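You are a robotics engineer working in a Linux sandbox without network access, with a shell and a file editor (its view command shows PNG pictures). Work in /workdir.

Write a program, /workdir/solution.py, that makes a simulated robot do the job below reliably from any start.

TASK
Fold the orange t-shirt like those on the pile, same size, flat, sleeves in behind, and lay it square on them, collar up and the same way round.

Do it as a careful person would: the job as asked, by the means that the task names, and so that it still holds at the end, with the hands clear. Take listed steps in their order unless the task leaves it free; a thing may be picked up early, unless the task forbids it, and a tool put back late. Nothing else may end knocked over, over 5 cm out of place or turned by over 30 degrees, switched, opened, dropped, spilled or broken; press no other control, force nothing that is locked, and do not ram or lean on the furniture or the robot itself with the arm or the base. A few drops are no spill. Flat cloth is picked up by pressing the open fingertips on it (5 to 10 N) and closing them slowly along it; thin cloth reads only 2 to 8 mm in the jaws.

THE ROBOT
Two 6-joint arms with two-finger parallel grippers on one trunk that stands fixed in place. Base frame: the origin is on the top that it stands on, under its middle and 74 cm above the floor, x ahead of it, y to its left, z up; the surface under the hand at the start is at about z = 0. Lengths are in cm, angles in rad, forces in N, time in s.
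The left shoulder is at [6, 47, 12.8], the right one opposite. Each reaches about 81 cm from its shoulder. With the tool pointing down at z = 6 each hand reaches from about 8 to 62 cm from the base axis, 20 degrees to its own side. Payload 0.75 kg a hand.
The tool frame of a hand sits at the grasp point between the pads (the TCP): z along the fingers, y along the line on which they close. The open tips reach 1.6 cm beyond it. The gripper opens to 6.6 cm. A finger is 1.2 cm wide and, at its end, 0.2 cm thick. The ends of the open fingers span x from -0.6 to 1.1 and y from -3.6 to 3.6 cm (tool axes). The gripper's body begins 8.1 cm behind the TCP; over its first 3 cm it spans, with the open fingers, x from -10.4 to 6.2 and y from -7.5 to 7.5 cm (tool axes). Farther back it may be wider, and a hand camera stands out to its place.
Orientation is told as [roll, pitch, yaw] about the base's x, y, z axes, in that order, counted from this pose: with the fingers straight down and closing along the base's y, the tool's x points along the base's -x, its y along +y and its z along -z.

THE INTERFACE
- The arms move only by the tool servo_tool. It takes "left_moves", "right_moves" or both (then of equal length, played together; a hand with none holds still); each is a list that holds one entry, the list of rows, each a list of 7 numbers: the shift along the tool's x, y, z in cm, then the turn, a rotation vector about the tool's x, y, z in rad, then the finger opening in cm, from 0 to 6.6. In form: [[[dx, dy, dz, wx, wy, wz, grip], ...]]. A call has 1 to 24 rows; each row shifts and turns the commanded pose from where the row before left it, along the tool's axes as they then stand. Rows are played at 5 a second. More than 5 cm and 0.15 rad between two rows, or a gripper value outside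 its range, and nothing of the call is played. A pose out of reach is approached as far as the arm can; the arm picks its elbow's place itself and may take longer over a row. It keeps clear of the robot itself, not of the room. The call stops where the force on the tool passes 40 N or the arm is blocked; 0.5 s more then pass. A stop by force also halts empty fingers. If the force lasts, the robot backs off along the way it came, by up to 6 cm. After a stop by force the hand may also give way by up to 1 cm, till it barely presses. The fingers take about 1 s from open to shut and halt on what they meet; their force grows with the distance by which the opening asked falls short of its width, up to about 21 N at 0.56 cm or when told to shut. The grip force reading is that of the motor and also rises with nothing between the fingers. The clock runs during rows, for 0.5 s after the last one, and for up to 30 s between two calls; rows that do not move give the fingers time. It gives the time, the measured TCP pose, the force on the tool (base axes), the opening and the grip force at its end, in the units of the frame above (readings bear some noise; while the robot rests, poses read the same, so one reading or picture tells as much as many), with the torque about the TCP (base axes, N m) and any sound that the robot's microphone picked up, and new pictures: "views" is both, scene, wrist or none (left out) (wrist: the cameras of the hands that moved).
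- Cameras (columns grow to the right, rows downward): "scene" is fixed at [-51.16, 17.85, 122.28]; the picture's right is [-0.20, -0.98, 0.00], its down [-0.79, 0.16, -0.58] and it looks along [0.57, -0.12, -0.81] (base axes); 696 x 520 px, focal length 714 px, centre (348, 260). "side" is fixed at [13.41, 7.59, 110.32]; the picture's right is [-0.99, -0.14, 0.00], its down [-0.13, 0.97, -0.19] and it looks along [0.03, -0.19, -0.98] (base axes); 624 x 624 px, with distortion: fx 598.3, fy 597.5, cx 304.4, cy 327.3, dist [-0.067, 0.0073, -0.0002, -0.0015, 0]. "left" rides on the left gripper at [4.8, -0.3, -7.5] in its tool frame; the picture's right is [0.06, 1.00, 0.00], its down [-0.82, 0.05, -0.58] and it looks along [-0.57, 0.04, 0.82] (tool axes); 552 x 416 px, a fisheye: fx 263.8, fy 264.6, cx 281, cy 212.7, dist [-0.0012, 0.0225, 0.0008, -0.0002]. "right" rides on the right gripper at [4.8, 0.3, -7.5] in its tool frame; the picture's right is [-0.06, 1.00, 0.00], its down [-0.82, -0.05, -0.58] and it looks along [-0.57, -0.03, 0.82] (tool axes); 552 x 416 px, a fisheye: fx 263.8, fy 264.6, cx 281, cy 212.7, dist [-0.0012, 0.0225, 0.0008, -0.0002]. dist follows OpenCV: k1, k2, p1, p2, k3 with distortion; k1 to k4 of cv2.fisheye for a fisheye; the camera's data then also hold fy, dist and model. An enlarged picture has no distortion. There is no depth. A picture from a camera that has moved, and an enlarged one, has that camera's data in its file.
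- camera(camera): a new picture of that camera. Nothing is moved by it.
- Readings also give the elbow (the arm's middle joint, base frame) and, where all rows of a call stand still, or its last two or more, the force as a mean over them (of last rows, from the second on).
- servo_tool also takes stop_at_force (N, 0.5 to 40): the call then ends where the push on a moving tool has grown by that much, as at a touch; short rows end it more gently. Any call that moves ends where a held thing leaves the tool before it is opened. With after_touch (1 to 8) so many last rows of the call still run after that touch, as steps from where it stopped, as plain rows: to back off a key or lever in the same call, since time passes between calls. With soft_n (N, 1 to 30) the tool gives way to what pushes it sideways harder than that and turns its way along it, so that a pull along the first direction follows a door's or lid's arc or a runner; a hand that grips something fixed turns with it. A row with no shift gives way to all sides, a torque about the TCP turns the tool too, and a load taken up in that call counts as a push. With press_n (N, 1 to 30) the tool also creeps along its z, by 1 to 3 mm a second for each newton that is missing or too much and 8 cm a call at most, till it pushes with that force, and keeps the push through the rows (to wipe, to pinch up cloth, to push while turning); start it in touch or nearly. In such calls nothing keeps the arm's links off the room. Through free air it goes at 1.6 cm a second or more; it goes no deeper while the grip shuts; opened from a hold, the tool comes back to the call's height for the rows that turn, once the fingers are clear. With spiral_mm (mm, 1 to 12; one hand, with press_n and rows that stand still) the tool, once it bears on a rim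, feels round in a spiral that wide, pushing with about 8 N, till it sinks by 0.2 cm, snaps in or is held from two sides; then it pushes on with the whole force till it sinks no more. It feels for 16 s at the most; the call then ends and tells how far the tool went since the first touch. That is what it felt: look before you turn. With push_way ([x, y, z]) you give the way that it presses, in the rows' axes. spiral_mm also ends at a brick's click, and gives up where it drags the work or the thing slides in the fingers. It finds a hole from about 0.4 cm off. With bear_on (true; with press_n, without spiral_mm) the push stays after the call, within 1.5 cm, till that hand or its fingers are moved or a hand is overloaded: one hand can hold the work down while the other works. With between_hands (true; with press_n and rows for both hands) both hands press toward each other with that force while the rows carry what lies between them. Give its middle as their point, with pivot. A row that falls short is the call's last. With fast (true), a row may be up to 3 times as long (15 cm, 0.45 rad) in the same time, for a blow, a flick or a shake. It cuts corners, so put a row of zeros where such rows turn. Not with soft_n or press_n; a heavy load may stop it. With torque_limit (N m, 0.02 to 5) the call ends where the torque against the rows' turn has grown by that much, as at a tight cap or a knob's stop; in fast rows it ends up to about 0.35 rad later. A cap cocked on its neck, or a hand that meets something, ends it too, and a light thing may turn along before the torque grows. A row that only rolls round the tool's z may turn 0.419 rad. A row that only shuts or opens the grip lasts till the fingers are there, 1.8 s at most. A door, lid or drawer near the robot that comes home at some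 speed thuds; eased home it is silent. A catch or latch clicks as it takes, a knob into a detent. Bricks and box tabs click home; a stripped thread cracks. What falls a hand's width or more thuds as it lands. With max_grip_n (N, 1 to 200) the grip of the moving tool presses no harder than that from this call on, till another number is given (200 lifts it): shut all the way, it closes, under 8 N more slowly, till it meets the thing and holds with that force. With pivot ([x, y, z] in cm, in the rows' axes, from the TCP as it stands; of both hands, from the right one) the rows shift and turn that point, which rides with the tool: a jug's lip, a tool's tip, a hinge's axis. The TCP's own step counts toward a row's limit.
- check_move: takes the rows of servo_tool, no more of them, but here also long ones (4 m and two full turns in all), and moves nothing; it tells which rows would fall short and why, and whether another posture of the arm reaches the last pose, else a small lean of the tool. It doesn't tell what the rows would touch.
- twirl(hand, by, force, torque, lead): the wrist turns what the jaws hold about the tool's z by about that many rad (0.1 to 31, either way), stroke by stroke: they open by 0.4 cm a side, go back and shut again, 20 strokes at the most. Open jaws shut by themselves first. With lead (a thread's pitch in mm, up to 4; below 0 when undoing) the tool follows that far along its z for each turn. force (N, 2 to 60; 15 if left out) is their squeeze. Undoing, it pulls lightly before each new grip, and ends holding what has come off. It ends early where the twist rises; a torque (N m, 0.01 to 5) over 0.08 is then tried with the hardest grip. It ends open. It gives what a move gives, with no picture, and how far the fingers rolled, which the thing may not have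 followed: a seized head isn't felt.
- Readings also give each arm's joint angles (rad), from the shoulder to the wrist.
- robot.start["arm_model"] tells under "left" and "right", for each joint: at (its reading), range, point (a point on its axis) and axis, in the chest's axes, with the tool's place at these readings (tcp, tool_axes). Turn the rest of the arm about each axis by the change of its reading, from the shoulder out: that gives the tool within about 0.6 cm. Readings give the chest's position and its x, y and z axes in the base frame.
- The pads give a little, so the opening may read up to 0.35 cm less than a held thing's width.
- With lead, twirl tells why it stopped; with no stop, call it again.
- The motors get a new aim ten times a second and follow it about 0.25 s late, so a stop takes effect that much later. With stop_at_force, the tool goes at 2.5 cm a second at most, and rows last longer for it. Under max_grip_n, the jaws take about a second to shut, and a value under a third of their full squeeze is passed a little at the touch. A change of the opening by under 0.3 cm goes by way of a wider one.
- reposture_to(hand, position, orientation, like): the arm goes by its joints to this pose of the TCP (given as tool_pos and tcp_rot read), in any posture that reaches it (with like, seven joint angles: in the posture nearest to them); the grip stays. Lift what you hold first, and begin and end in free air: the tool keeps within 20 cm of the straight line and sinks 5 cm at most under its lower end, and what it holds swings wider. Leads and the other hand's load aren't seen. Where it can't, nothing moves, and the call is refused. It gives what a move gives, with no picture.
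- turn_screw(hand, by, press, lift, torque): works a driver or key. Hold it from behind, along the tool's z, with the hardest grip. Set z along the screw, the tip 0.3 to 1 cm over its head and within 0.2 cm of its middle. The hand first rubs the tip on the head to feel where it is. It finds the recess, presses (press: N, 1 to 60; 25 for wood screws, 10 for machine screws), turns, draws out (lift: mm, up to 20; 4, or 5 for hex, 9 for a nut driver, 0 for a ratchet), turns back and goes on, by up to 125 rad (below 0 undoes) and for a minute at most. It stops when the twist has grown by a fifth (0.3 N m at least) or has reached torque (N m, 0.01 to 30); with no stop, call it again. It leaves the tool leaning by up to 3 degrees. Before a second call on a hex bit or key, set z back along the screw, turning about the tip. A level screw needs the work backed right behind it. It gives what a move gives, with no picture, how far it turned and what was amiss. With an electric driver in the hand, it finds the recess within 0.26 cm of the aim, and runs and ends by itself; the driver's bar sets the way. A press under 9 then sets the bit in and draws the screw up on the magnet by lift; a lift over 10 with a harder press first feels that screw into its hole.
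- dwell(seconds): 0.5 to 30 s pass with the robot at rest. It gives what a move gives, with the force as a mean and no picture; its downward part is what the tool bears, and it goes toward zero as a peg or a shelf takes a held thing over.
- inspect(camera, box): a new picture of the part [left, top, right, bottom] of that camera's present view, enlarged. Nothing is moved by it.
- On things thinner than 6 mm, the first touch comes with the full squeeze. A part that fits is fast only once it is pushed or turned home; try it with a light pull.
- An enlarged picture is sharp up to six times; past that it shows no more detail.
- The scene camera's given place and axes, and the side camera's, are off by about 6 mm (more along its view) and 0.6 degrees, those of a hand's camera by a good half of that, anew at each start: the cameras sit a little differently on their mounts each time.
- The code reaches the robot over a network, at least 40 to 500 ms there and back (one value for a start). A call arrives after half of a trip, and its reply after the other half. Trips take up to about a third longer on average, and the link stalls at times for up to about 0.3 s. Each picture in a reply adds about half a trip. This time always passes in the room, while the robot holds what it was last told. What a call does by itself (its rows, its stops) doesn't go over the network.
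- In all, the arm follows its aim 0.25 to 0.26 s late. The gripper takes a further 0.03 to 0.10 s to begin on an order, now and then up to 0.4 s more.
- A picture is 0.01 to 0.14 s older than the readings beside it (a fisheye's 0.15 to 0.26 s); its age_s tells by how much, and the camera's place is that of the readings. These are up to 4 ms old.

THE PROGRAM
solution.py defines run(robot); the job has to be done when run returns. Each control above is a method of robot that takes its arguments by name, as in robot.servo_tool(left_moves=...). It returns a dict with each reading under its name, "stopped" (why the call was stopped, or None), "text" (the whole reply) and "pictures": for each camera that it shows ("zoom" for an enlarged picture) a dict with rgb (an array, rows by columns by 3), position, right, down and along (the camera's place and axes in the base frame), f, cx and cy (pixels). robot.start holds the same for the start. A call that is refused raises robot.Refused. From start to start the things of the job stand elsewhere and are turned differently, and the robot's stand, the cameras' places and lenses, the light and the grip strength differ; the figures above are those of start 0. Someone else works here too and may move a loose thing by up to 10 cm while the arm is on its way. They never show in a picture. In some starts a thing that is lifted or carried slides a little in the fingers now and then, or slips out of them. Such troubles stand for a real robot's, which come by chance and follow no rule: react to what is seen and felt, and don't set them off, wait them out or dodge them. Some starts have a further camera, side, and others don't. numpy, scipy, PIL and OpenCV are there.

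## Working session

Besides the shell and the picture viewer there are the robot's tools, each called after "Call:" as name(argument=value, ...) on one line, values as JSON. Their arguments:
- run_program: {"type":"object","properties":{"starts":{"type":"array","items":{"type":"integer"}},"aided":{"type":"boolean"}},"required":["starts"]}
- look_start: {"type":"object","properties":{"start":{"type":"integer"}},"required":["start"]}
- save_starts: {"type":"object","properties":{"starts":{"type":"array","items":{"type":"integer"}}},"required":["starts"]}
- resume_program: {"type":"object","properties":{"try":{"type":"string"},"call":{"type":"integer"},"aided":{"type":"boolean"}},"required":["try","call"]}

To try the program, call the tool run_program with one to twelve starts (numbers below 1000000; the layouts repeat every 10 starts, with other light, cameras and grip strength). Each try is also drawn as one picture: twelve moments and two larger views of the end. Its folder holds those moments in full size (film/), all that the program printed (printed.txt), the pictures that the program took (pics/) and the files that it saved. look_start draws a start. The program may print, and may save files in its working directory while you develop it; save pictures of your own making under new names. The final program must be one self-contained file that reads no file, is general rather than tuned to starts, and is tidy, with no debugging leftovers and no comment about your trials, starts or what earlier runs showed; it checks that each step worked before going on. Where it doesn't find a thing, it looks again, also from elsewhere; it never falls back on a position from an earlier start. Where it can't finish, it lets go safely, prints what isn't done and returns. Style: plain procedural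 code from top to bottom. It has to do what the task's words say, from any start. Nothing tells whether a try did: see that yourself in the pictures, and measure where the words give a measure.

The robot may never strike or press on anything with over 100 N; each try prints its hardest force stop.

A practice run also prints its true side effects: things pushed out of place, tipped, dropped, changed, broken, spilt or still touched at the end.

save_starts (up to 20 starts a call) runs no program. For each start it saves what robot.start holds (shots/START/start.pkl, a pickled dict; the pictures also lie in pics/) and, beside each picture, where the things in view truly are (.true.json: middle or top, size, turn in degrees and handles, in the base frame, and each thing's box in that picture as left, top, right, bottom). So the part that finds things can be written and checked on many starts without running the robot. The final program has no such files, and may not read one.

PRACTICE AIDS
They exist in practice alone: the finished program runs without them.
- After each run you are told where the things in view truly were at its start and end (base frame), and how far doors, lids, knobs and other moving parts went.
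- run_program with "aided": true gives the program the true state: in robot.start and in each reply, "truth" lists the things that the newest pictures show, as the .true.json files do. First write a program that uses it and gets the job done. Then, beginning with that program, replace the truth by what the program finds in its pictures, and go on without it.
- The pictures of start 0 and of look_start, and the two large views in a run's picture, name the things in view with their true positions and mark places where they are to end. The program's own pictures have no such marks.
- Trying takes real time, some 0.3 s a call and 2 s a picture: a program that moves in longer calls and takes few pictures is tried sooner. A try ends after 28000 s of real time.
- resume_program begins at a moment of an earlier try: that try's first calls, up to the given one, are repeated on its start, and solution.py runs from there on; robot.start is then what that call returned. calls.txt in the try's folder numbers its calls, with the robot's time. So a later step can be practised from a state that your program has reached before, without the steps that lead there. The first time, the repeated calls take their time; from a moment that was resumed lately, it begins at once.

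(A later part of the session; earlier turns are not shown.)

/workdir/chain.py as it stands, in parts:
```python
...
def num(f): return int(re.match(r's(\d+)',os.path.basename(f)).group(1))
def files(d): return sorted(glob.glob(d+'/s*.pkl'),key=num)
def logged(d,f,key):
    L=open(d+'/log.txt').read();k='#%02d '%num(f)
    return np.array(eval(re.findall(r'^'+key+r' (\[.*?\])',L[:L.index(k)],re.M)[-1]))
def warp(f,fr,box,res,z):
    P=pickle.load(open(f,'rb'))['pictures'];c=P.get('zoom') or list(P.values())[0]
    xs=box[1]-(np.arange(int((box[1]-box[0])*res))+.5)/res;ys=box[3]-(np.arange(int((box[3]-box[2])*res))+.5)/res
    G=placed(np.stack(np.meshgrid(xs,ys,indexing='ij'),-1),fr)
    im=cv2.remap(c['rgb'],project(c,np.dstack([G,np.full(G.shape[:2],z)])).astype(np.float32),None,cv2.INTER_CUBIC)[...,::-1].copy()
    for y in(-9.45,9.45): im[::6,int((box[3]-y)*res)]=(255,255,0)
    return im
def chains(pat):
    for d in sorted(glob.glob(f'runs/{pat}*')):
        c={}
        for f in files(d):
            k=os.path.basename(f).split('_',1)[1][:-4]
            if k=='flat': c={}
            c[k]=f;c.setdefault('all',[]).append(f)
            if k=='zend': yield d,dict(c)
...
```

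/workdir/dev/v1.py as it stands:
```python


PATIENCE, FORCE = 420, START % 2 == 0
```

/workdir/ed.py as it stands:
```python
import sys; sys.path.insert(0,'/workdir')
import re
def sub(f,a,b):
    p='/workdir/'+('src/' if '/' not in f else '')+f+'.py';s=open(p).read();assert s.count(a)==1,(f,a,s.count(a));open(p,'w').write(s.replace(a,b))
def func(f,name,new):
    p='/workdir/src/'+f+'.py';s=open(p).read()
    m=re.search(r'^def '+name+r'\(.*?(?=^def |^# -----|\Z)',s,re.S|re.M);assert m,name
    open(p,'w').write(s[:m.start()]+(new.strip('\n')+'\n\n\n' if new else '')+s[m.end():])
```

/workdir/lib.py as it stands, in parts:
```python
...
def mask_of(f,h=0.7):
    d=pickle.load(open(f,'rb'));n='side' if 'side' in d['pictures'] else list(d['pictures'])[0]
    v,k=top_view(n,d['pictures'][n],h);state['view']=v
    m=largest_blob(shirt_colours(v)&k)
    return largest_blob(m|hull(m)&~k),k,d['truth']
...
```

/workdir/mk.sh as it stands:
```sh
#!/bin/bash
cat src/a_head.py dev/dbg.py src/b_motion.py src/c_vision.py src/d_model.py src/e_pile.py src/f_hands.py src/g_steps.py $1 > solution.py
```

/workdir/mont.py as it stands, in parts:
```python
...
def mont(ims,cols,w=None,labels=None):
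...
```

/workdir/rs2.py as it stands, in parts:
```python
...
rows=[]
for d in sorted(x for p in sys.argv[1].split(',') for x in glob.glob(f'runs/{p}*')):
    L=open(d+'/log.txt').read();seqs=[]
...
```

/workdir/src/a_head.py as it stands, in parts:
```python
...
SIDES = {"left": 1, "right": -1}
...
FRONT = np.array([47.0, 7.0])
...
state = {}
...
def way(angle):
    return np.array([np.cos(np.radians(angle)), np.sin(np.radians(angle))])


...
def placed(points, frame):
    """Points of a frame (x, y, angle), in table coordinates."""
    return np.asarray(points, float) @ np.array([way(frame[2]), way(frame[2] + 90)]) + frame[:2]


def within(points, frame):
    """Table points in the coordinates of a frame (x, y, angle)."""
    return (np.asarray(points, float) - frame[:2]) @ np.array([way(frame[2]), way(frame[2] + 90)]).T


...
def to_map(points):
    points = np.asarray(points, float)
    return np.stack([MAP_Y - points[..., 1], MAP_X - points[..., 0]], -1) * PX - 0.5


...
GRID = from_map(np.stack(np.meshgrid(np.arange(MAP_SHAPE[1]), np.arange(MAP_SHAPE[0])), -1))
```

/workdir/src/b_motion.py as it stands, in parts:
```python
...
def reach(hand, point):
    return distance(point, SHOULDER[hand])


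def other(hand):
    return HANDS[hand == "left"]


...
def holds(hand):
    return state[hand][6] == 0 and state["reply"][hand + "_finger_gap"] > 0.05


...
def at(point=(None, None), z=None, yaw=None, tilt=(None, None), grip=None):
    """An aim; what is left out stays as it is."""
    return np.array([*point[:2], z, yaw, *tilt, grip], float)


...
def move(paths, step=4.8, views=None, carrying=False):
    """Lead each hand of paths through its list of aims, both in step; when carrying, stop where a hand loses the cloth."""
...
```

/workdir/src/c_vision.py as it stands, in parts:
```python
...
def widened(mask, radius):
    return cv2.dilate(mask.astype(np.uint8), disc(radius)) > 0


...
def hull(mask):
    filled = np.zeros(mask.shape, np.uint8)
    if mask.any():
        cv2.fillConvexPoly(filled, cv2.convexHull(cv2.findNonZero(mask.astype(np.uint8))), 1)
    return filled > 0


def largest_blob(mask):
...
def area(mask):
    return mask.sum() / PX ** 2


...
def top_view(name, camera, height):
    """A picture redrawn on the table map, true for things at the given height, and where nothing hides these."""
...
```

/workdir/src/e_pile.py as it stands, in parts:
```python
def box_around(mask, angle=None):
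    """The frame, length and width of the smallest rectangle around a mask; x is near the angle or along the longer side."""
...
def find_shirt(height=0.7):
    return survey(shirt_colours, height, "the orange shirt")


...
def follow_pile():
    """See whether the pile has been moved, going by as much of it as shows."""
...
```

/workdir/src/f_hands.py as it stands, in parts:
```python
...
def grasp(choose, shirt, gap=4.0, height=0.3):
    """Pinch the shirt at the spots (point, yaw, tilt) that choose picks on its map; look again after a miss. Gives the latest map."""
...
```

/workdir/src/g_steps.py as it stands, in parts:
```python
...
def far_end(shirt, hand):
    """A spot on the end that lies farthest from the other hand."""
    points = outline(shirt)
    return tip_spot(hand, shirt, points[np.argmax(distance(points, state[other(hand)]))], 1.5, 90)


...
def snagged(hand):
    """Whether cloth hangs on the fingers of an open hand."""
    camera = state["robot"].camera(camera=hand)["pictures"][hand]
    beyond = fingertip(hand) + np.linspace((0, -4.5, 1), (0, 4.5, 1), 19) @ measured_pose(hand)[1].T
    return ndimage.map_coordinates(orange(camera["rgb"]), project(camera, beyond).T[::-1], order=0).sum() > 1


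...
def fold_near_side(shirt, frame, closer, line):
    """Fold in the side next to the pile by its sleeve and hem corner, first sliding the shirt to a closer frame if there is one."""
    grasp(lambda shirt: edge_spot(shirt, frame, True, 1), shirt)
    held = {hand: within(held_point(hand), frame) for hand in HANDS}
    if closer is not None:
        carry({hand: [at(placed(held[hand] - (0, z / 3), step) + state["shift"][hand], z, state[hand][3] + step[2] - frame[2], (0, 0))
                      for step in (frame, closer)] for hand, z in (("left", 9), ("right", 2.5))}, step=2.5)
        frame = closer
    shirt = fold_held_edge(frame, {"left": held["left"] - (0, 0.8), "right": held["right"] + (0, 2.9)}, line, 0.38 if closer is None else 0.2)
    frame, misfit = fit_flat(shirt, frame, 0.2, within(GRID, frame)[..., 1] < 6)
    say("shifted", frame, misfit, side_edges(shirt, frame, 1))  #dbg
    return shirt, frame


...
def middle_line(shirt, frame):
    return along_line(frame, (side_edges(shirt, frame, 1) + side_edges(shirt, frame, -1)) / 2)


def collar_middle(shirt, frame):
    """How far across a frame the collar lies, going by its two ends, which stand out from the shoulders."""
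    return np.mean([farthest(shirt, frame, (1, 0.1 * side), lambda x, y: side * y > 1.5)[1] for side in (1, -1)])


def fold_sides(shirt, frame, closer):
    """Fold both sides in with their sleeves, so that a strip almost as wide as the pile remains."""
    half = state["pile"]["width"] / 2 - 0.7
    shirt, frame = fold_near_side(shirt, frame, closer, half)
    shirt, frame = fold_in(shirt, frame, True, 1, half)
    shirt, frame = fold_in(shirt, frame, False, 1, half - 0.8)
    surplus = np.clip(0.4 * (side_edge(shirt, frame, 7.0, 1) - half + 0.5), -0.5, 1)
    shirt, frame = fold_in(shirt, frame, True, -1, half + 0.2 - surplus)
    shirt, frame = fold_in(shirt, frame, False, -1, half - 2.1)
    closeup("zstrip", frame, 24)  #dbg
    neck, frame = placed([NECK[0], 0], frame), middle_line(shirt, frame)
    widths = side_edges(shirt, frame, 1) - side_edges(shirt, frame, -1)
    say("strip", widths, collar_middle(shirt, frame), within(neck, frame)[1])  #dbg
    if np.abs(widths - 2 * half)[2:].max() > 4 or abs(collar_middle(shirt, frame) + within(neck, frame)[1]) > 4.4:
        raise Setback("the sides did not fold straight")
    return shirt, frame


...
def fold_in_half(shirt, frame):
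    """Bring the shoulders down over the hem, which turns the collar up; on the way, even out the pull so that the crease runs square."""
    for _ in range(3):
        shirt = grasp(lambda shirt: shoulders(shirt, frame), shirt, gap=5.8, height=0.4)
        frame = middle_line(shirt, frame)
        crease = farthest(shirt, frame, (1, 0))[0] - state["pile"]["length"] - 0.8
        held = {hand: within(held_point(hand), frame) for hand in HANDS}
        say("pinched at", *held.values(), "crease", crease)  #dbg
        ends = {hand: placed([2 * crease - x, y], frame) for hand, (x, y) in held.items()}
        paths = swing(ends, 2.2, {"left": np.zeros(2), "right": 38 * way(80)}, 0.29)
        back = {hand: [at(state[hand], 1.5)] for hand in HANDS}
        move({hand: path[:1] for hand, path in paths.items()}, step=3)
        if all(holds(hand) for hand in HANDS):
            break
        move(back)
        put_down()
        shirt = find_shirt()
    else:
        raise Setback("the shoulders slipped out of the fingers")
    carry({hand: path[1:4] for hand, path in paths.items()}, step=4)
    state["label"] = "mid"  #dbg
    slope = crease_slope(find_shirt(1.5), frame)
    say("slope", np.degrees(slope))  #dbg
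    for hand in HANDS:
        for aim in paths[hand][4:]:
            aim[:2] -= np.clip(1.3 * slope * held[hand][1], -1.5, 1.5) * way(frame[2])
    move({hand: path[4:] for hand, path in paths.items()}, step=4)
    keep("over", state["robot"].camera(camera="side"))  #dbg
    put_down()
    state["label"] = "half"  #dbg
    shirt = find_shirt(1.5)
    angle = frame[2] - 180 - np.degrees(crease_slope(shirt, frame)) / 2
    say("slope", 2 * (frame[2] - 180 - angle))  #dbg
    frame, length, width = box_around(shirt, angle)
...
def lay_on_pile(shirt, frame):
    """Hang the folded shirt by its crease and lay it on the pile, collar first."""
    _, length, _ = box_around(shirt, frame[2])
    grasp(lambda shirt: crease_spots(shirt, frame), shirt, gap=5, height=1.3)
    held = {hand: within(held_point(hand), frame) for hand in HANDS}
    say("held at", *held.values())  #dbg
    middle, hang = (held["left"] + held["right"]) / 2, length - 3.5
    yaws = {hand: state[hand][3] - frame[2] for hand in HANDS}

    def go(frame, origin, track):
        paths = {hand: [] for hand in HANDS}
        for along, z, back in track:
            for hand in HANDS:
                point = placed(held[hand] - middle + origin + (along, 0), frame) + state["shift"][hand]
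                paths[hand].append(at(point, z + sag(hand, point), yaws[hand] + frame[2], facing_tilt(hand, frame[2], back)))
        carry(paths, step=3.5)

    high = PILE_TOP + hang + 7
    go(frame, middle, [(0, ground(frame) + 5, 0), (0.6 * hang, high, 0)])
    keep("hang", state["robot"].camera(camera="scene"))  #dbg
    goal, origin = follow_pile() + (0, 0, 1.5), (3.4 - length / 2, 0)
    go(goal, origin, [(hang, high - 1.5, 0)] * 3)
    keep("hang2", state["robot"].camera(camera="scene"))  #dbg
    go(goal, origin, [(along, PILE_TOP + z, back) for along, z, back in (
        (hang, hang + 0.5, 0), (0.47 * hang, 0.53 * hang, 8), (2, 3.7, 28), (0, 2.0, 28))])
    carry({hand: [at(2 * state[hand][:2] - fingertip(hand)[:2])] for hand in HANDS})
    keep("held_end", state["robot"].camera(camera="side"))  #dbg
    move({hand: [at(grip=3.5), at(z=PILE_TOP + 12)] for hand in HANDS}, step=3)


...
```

```bash
cd /workdir; cat > ov.py <<'E'
from chain import *
ims=[];Ls=[];res=6.5
for d,c in list(x for p in sys.argv[1].split(',') for x in chains(p))[int(sys.argv[2]):int(sys.argv[3])]:
    m,_,_=mask_of(c['side']);fr=middle_line(m,logged(d,c['zstrip'],'(?:flat|shifted)'))+(0,0,180)
    ims.append(np.vstack([warp(c[k],fr,(-8,29,-16,16),res,1.5) for k in('mid','over','zhalf')]));Ls.append(d[6:8]+' '+d[14:]+' '+str(num(c['zend'])))
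cv2.imwrite('v/a.png',mont(ims,len(ims),None,Ls))
E
python3 ov.py 027 3 12; grep -A22 "pinched at.*crease" runs/027_start307/log.txt | head -24 | cut -c1-200;  grep -A16 "pinched at.*crease" runs/027_start303/log.txt | cut -c1-200
```

```text
pinched at [17.8, -6.1] [16.6, 6.6] crease -1.9
  [1579s 158.7] l [21.2, 31.8, 7.1, 87.2, 0.0, 0.0, 0.0] err [-0.3, -0.1, -0.7] F [-2.4, -2.9, -5.4] gap 0.5
  [1579s 158.7] r [15.4, 20.4, 6.8, 83.6, 4.0, 34.0, 0.0] err [0.5, -0.5, -3.0] F [-0.2, 2.2, -2.8] gap 0.4
  [1610s 161.1] l [46.2, 20.0, 12.5, 87.2, 0.0, 0.0, 0.0] err [-0.2, 0.0, -0.6] F [-9.1, 4.7, -2.0] gap 0.5
  [1610s 161.1] r [39.6, 10.0, 12.0, 83.6, 5.9, 36.5, 0.0] err [0.3, -0.5, -1.0] F [-7.4, -9.9, -1.5] gap 0.4
#22 mid
slope -2.8
  [1635s 162.9] l [55.7, 15.5, 2.2, 87.2, 0.0, 0.0, 0.0] err [-0.3, -0.4, -1.5] F [10.1, -8.2, -0.1] gap 0.5
  [1635s 162.9] r [48.1, 6.3, 2.2, 83.6, 6.6, 37.4, 0.0] err [-0.0, 0.1, -0.0] F [-9.7, -8.7, 6.5] gap 0.4
#23 over
  [1666s 165.2] l [54.7, 16.2, 12.0, 87.2, 0.0, 0.0, 3.5] err [0.1, -0.2, -2.1] F [9.0, -5.3, -0.7] gap 3.5
  [1666s 165.2] r [47.5, 3.0, 12.0, 83.6, 6.6, 37.4, 3.5] err [0.1, -0.3, -2.7] F [-0.5, -1.1, -4.1] gap 3.5
  [1669s 168.1] l [27.0, 54.0, 26.0, 18.4, 0.0, 0.0, 3.5] err [0.3, -0.1, -0.8] F [3.7, 1.1, 2.8] gap 3.5
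  [1669s 168.1] r [30.0, -38.0, 26.0, 20.6, 0.0, 0.0, 3.5] err [0.3, 0.1, -0.0] F [4.8, 2.3, 3.9] gap 3.5
#24 half
slope 4.1
half [46.4, 12.4, -32.5] 24.1 19.7 fill 82.1
#25 zhalf
  [1681s 173.3] l [40.7, 23.0, 5.8, -117.0, -15.0, -29.4, 6.6] err [0.5, -0.0, -0.2] F [1.8, 0.3, 3.0] gap 6.4
  [1681s 173.3] r [34.5, 13.9, 5.8, 63.0, 15.0, 29.4, 6.6] err [0.4, -0.2, -0.6] F [1.1, 2.0, 2.8] gap 6.6
#26 hover
shift left [0.0, 0.2] mismatch 2.1 of 123.1
shift right [-0.2, 0.8] mismatch 1.9 of 122.0
--
pinched at [17.3, -7.1] [19.1, 6.1] crease -1.3
  [1942s 229.0] l [22.6, 26.0, 6.8, 53.9, -3.3, -4.5, 0.0] err [-0.1, 0.2, -1.4] F [-1.3, -0.6, -4.7] gap 0.4
  [1942s 229.0] r [12.0, 16.8, 7.3, 85.1, 3.2, 34.1, 0.0] err [0.6, -0.1, -2.5] F [1.5, 12.8, -2.4] gap 0.3
  [1973s 231.5] l [44.0, 10.5, 12.1, 53.9, -0.9, -1.2, 0.0] err [-0.1, 0.1, -1.1] F [-8.5, 7.5, -3.4] gap 0.4
  [1973s 231.5] r [36.0, 0.8, 12.9, 85.1, 5.7, 36.5, 0.0] err [0.5, -0.1, -1.4] F [4.8, 6.4, 0.3] gap 0.3
#27 mid
slope -4.8
  [2000s 233.7] l [52.5, 4.3, 2.2, 53.9, 0.0, 0.0, 0.0] err [0.0, 0.1, -0.9] F [-9.0, 7.6, 1.6] gap 0.4
  [2000s 233.7] r [44.2, -4.7, 2.2, 85.1, 6.6, 37.4, 0.0] err [0.4, -0.1, -0.2] F [1.1, 0.7, 4.8] gap 0.3
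#28 over
  [2034s 236.3] l [51.4, 5.4, 12.0, 53.9, 0.0, 0.0, 3.5] err [0.2, 0.1, -2.6] F [3.5, -3.5, -2.9] gap 3.5
  [2034s 236.3] r [43.6, -8.0, 12.0, 85.1, 6.6, 37.4, 3.5] err [-0.0, -0.4, -2.1] F [-0.7, 0.8, -4.7] gap 3.5
  [2041s 239.9] l [27.0, 54.0, 26.0, 18.4, 0.0, 0.0, 3.5] err [0.0, 0.1, -0.9] F [0.9, -0.4, -4.1] gap 3.5
  [2041s 239.9] r [30.0, -38.0, 26.0, 20.6, 0.0, 0.0, 3.5] err [0.3, 0.4, -0.7] F [3.1, 1.1, 0.9] gap 3.5
#29 half
slope 1.3
half [42.9, 1.8, -33.7] 24.1 19.1 fill 87.0
```

View /workdir/v/a.png

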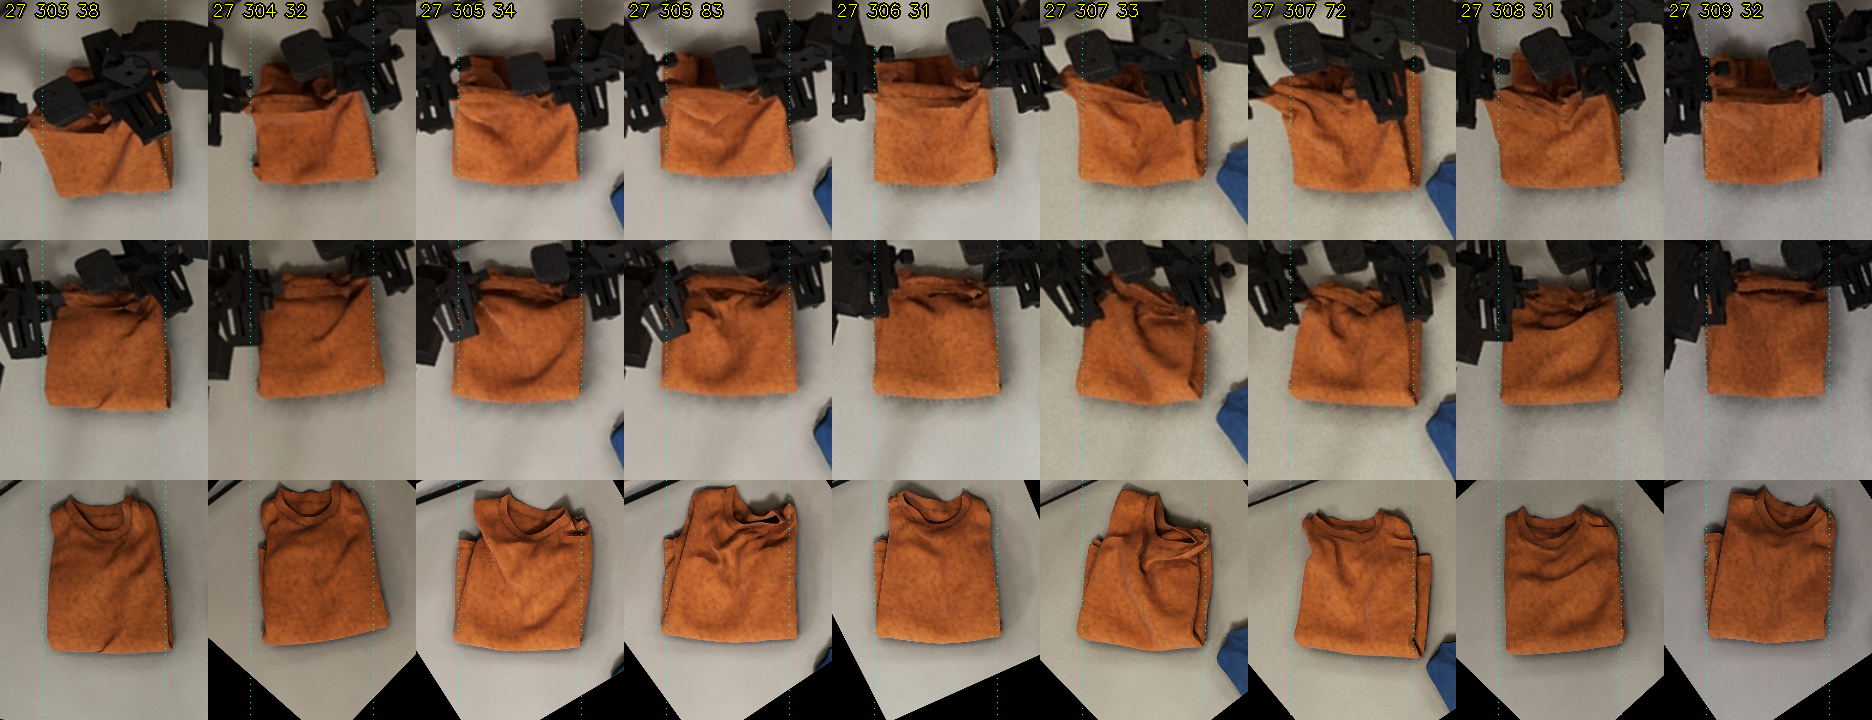

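```bash
cd /workdir; cat > col.py <<'E'
from chain import *
def collar2(shirt, frame):
    across = np.arange(-10, 10.1, 0.25)
    pts = within(GRID[shirt], frame)
    notch = hull(shirt) & ~widened(shirt, 0.4) & (within(GRID, frame)[..., 0] > pts[:, 0].max() - 3.5) & (np.abs(within(GRID, frame)[..., 1]) < 7.5)
    return within(GRID[largest_blob(notch)], frame)[:, 1].mean() if notch.any() else 9
ims=[];Ls=[];res=6
for d,c in (x for p in sys.argv[1].split(',') for x in chains(p)):
    e,_,_=mask_of(c['end'],5.7);pf=logged(d,c['zend'],'pile');b,Ln,W=box_around(e,pf[2])
    im=warp(c['zend'],b,(-14,14,-13,13),res,5.7)
    for y,col in((collar_middle(e,b),(255,0,0)),(collar2(e,b),(0,255,0))): cv2.line(im,(int((13-y)*res),16),(int((13-y)*res),50),col,1)
    sides = np.quantile(within(GRID[e], b)[:, 1], (0.1, 0.9));so = W / 2 - np.abs(sides).min() - np.ptp(sides) / 8
    cv2.putText(im,'%.1f %.1f'%(Ln,W),(35,100),0,.5,(255,255,255),1);cv2.putText(im,'%.1f so %.1f'%(100*area(e)/Ln/W,so),(30,120),0,.5,(255,255,255),1)
    ims.append(im);Ls.append(d[14:]+' %.1f %.1f'%(collar_middle(e,b),collar2(e,b)))
cv2.imwrite('v/a.png',mont(ims,10,None,Ls))
E
python3 col.py 018,019,027
```

```text
(no output)
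```

View /workdir/v/a.png

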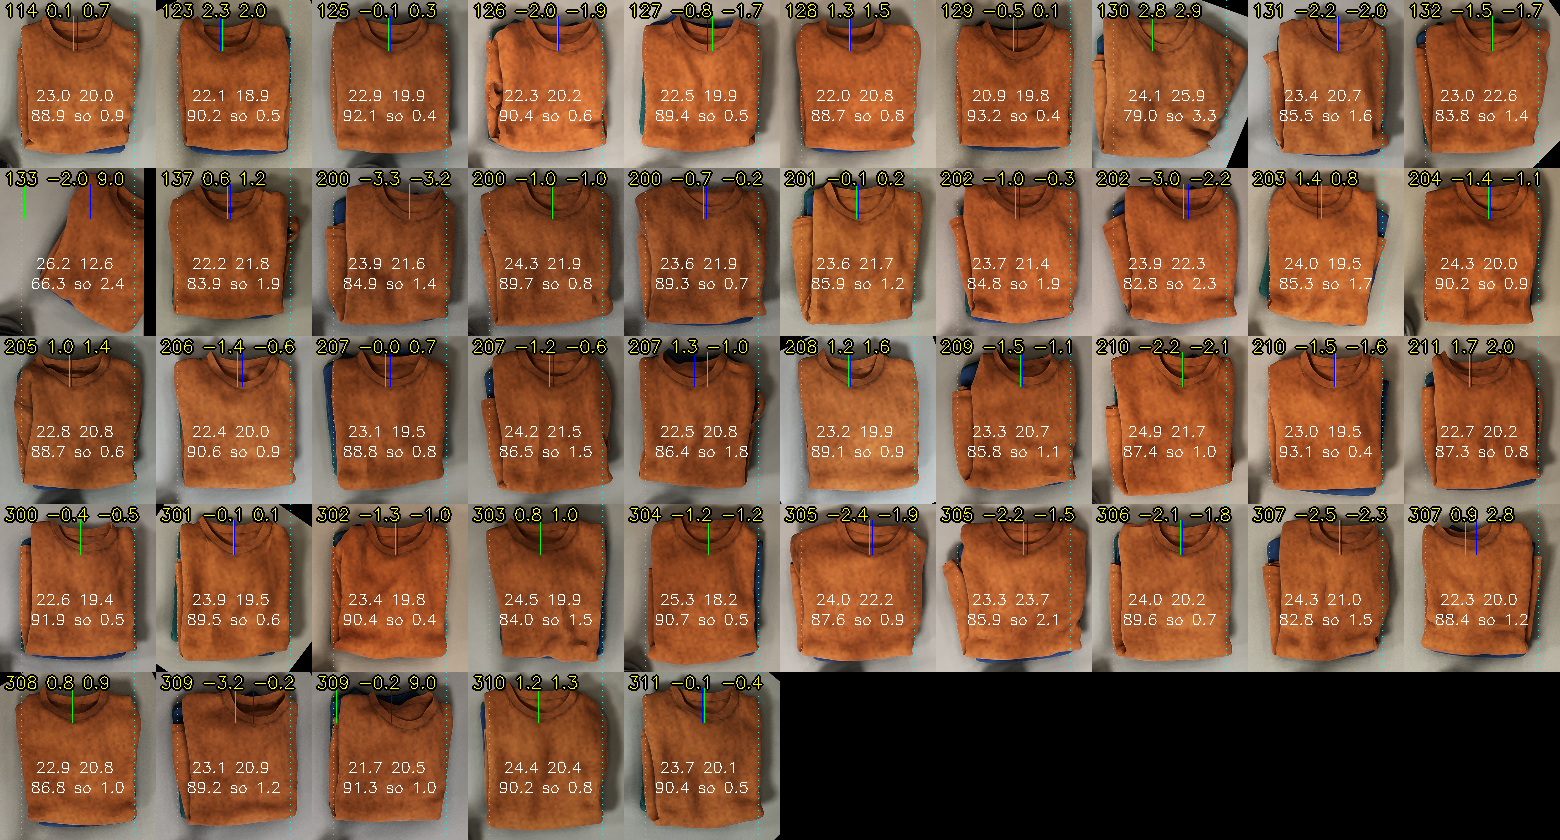

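```bash
cd /workdir; cat > fs.py <<'E'
from chain import *
def top(f):
    d=pickle.load(open(f,'rb'));n=list(d['pictures'])[0];state['reply']=d['reply']
    v,_=top_view(n,d['pictures'][n],.7);return v[...,::-1].copy()
ims=[];Ls=[]
for d in sorted(x for p in sys.argv[1].split(',') for x in glob.glob(f'runs/{p}*')):
    F=files(d);a=next(f for f in F if 'dragged' in f);b=next(f for f in F if 'diag' in f)
    A=top(a)
    for h,(p,yaw,*_) in pickle.load(open(next(f for f in F[F.index(a):] if 'hover' in f),'rb'))['spots'].items():
        cv2.line(A,*[to_map(p+t*way(yaw+90)).astype(int).tolist() for t in(2,-2)],(255,0,0),2)
    ims.append(cv2.resize(np.vstack([A[:150,100:400],top(b)[:190,100:400]]),None,fx=.75,fy=.75,interpolation=cv2.INTER_AREA));Ls.append(d[14:])
cv2.imwrite('v/a.png',mont(ims,8,None,Ls))
E
python3 fs.py 019,027; grep -n -A8 "def draw_out\|def far_end" old/src_019/g_steps.py; sed -n 1,45p runs/027_start310/log.txt | cut -c1-200
```

```text
29:def far_end(shirt, hand):
30-    """A spot on the end that lies farthest from the other hand."""
31-    points = outline(shirt)
32-    return tip_spot(hand, shirt, points[np.argmax(distance(points, state[other(hand)]))], 90)
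33-
34-
35:def draw_out(hand):
36-    """Lift the shirt with one hand, lay it in a line across the table and take its lowest corner with the other."""
37-    start = state[hand][:2]
38-    track = {"left": [at([38, 12], 42), at([44, -5], 50, -50, (0, 0)), at([47, 3], 43), at([48, 21], 18), at([48, 37], 3, -30, 30 * way(-15))],
39-             "right": [at([44, -2], 42), at([44, 5], 50, 50, (0, 0)), at([47, -3], 43), at([48, -21], 18), at([48, -28], 11, 30, 15 * way(15))]}
40-    move({hand: [at(start + 0.2 * (FRONT - start), 22, grip=0), *track[hand]]}, carrying=holds(hand))
41-    state["label"] = "dragged"  #dbg
42-    grasp(lambda shirt: far_end(shirt, other(hand)), find_shirt())
43-
  [2s 1.8] l [27.0, 54.0, 26.0, 18.4, 0.0, 0.0, 6.6] err [-0.1, -0.0, 0.2] F [1.3, 0.1, 3.2] gap 6.6
  [2s 1.8] r [30.0, -38.0, 26.0, 20.6, 0.0, 0.0, 6.6] err [0.1, -0.1, -0.9] F [0.2, -0.7, -3.9] gap 6.6
#00 pile
pile [21.6, -7.7, 26.6] 21.8 18.0
#01 start
  [13s 5.7] l [19.7, 14.6, 5.5, -46.6, 0.0, 0.0, 6.6] err [0.3, 0.0, 0.2] F [0.5, -1.2, 2.7] gap 6.6
#02 hover
shift left [-0.4, -1.8] mismatch 3.1 of 118.0
  [22s 7.0] l [19.1, 13.2, 0.1, -46.6, 0.0, 0.0, 5.0] err [0.5, -0.1, 0.2] F [0.3, 0.1, 7.0] gap 5.0
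  [53s 10.0] l [19.1, 13.2, -0.1, -46.6, 0.0, 0.0, 0.0] err [0.3, -0.4, 0.4] F [-0.3, -0.3, 10.9] gap 0.4
shake left False (0.1, -0.25)
  [127s 15.4] l [44.0, -8.0, 50.0, -50.0, 0.0, 0.0, 0.0] err [0.1, 0.0, -0.5] F [1.7, -1.3, 3.5] gap 0.4
  [201s 20.1] l [48.0, 39.0, 3.0, -30.0, 29.0, -7.8, 0.0] err [0.3, -0.3, 0.0] F [1.7, -1.0, 2.6] gap 0.4
#03 dragged
  [246s 23.3] r [37.4, 1.2, 4.8, 80.4, 1.7, 9.9, 6.6] err [0.3, -0.3, -0.3] F [1.2, 2.7, 2.5] gap 6.6
#04 hover
shift right [-0.6, -3.0] mismatch 0.6 of 114.2
  [260s 24.7] r [36.9, -0.4, -0.2, 80.4, 1.7, 9.9, 4.0] err [0.1, -0.2, 0.2] F [1.4, 1.0, 12.2] gap 4.0
  [326s 31.4] r [36.9, -0.4, -0.8, 80.4, 1.7, 9.9, 0.0] err [-0.8, 0.3, 0.8] F [-8.2, -7.1, 16.3] gap 0.3
  TEXT ['stopped in row 4 (right hand): the held thing left the tool; the commanded pose is now the measured one']
  [343s 32.7] l [48.0, 39.0, 16.0, -30.0, 29.0, -7.8, 0.0] err [-0.1, -0.3, -8.6] F [0.6, -2.0, 3.3] gap 0.4
  [343s 32.7] r [36.9, -0.4, 16.0, 80.4, 1.7, 9.9, 0.0] err [-0.1, -0.3, -11.9] F [0.8, 2.2, 2.9] gap 0.0
SETBACK the cloth slipped out of the fingers y", line 807, in lay_in_front
    carry({hand: [at(z=16), at(point, track[0][1] + 3, yaw, (0, 0))] for (hand, point), yaw in zip(pair(FRONT, 0, spans[0] - 6).items(), (-55, 55))})
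    ~~~~~^^^^^^^^^^^^^^^^^^^^^^^^^^^^^^^^^^^^^^^^^^^^^^^^^^^^^^^^^^^^^^^^^^^^^^^^^^^^^^^^^^^^^^^^^^^^^^^^^^^^^^^^^^^^^^^^^^^^^^^^^^^^^^^^^^^^^^^^^^^^
  File "solution.py", line 649, in carry
    move(paths, step, carrying=True)
    ~~~~^^^^^^^^^^^^^^^^^^^^^^^^^^^^
  File "solution.py", line 243, in move
    raise Setback("the cloth slipped out of the fingers")
<run_path>.Setback: the cloth slipped out of the fingers

  [363s 34.7] l [45.3, 39.5, 12.2, -30.0, 29.0, -7.8, 3.5] err [0.0, -0.2, -0.8] F [7.0, -1.1, -0.3] gap 3.5
  [363s 34.7] r [36.7, -1.4, 12.0, 80.4, 1.7, 9.9, 3.5] err [-0.4, -0.3, -2.6] F [-0.7, -0.3, -3.8] gap 3.5
  [366s 37.1] l [27.0, 54.0, 26.0, 18.4, 0.0, 0.0, 3.5] err [-0.1, -0.1, -1.0] F [-0.1, -0.3, -3.7] gap 3.5
  [366s 37.1] r [30.0, -38.0, 26.0, 20.6, 0.0, 0.0, 3.5] err [0.0, 0.1, -0.9] F [5.5, 2.1, 3.3] gap 3.5
  [367s 37.8] l [27.0, 54.0, 26.0, 18.4, 0.0, 0.0, 3.5] err [-0.1, -0.1, -0.9] F [-0.1, -0.4, -4.8] gap 3.5
  [367s 37.8] r [30.0, -38.0, 26.0, 20.6, 0.0, 0.0, 3.5] err [-0.0, 0.1, -0.9] F [5.7, 2.7, 2.4] gap 3.5
#05 start
  [376s 42.3] l [46.6, 41.9, 5.5, -92.3, 0.0, 0.0, 6.6] err [0.0, 0.2, 0.0] F [0.3, -0.2, 1.7] gap 6.4
#06 hover
shift left [-0.6, -2.0] mismatch 3.6 of 115.1
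  [383s 43.6] l [46.0, 41.8, 0.0, -92.3, 0.0, 0.0, 5.0] err [0.2, 0.2, 0.2] F [1.3, 0.3, 7.1] gap 5.0
  [477s 50.8] l [46.0, 41.8, -0.3, -92.3, 0.0, 0.0, 0.0] err [0.4, 0.2, 0.5] F [-3.0, 1.1, 11.3] gap 0.7
shake left True (0.15, 0.4)
```

View /workdir/v/a.png

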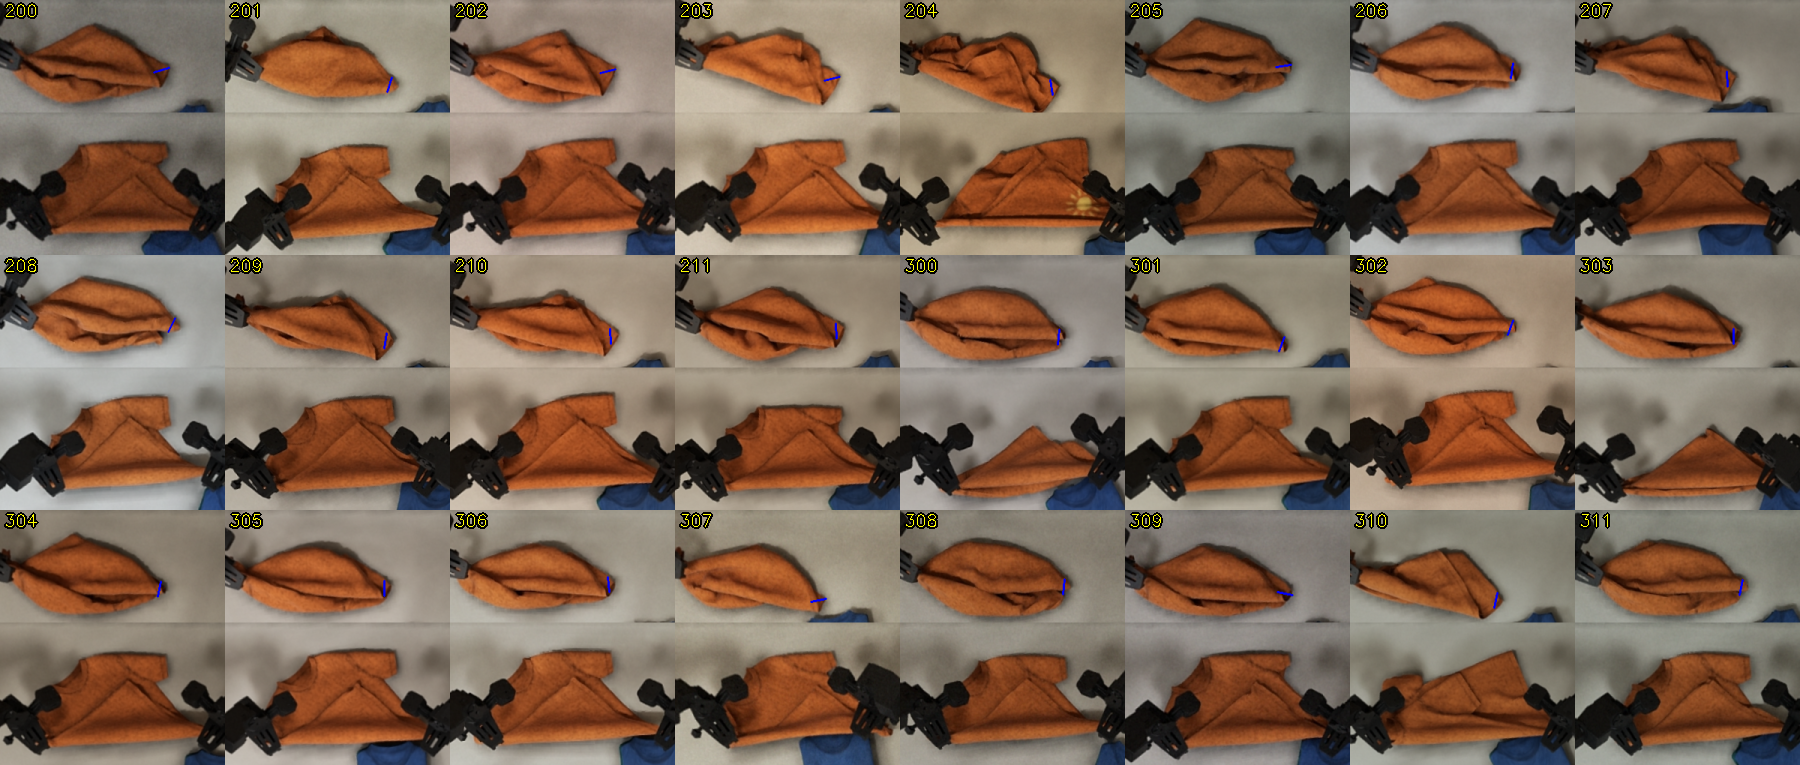

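```bash
cd /workdir; cp -r src old/src_027; python - <<'E'
from ed import *
func('g_steps','draw_out','''
def draw_out(hand):
    """Lift the shirt with one hand, trail it in a line across the table and take its lowest corner with the other."""
    start, taker = state[hand][:2], other(hand)
    track = {"left": [at([38, 12], 42), at([44, -8], 50, -50, (0, 0)), at([47, 16], 33), at([48, 39], 3, -30, 30 * way(-15))],
             "right": [at([44, -2], 42), at([44, 8], 50, 50, (0, 0)), at([47, -18], 33), at([47, -30], 12, 30, 15 * way(15))]}[hand]
    move({hand: [at(start + 0.2 * (FRONT - start), 22, grip=0), *track]}, carrying=holds(hand))
    state["label"] = "dragged"  #dbg
    shirt = find_shirt()
    lack = reach(taker, far_end(shirt, taker)[taker][0]) - 65
    if lack > 5:
        nearer = at((0, min(1.2 * lack, 22) * SIDES[taker]), 0, 0, (0, 0), 0)
        move({hand: [at(z=16), track[-2] + nearer, track[-1] + nearer]})
        state["label"] = "dragged2"  #dbg
        shirt = find_shirt()
    grasp(lambda shirt: far_end(shirt, taker), shirt)
''')
sub('g_steps','''state["pile"]["width"] / 2 - 0.7''','''state["pile"]["width"] / 2 - 1.0''')
sub('g_steps','half - 2.1)','half - 1.9)')
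sub('g_steps','+ (0, 2.9)}','+ (0, 2.4)}')
sub('g_steps','''state["pile"]["length"] - 0.8''','''state["pile"]["length"] - 0.55''')
sub('g_steps','''        ends = {hand: placed([2 * crease - x, y], frame) for hand, (x, y) in held.items()}
''','''        hinge = np.array([*placed([crease, 0], frame), frame[2] + 2.5])
        ends = {hand: placed([crease - x, y], hinge) for hand, (x, y) in held.items()}
''')
sub('g_steps','np.clip(1.3 * slope * held[hand][1], -1.5, 1.5)','np.clip(1.3 * (slope + 0.02) * held[hand][1], -1.5, 1.5)')
sub('g_steps','follow_pile() + (0, 0, 1.5)','follow_pile() + (0, 0, 1.0)')
E
echo 'PATIENCE, FORCE = 130, False' > dev/v1.py; ./mk.sh dev/v1.py; python3 fake.py 3; python3 fake.py 7; grep -h "CLOSE\|FAR" /tmp/f/x_start[37]/log.txt
```

```text
The orange shirt lies folded on the pile.
ok 183.0 s cpu 3.6124311700000002
The orange shirt lies folded on the pile.
ok 188.2 s cpu 4.344178222
```

Call:
save_starts(starts=[1001,5002,10003,20004,50005,100006,250007,500008,777779,999990])

```text
shots/1001: start.pkl, pics/000_scene.true.json, pics/000_right.true.json, pics/000_left.true.json, pics/000_side.true.json
shots/5002: start.pkl, pics/000_scene.true.json, pics/000_right.true.json, pics/000_left.true.json, pics/000_side.true.json
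shots/10003: start.pkl, pics/000_scene.true.json, pics/000_right.true.json, pics/000_left.true.json, pics/000_side.true.json
shots/20004: start.pkl, pics/000_scene.true.json, pics/000_right.true.json, pics/000_left.true.json, pics/000_side.true.json
shots/50005: start.pkl, pics/000_scene.true.json, pics/000_right.true.json, pics/000_left.true.json, pics/000_side.true.json
shots/100006: start.pkl, pics/000_scene.true.json, pics/000_right.true.json, pics/000_left.true.json, pics/000_side.true.json
shots/250007: start.pkl, pics/000_scene.true.json, pics/000_right.true.json, pics/000_left.true.json, pics/000_side.true.json
shots/500008: start.pkl, pics/000_scene.true.json, pics/000_right.true.json, pics/000_left.true.json, pics/000_side.true.json
shots/777779: start.pkl, pics/000_scene.true.json, pics/000_right.true.json, pics/000_left.true.json, pics/000_side.true.json
shots/999990: start.pkl, pics/000_scene.true.json, pics/000_right.true.json, pics/000_left.true.json, pics/000_side.true.json
```

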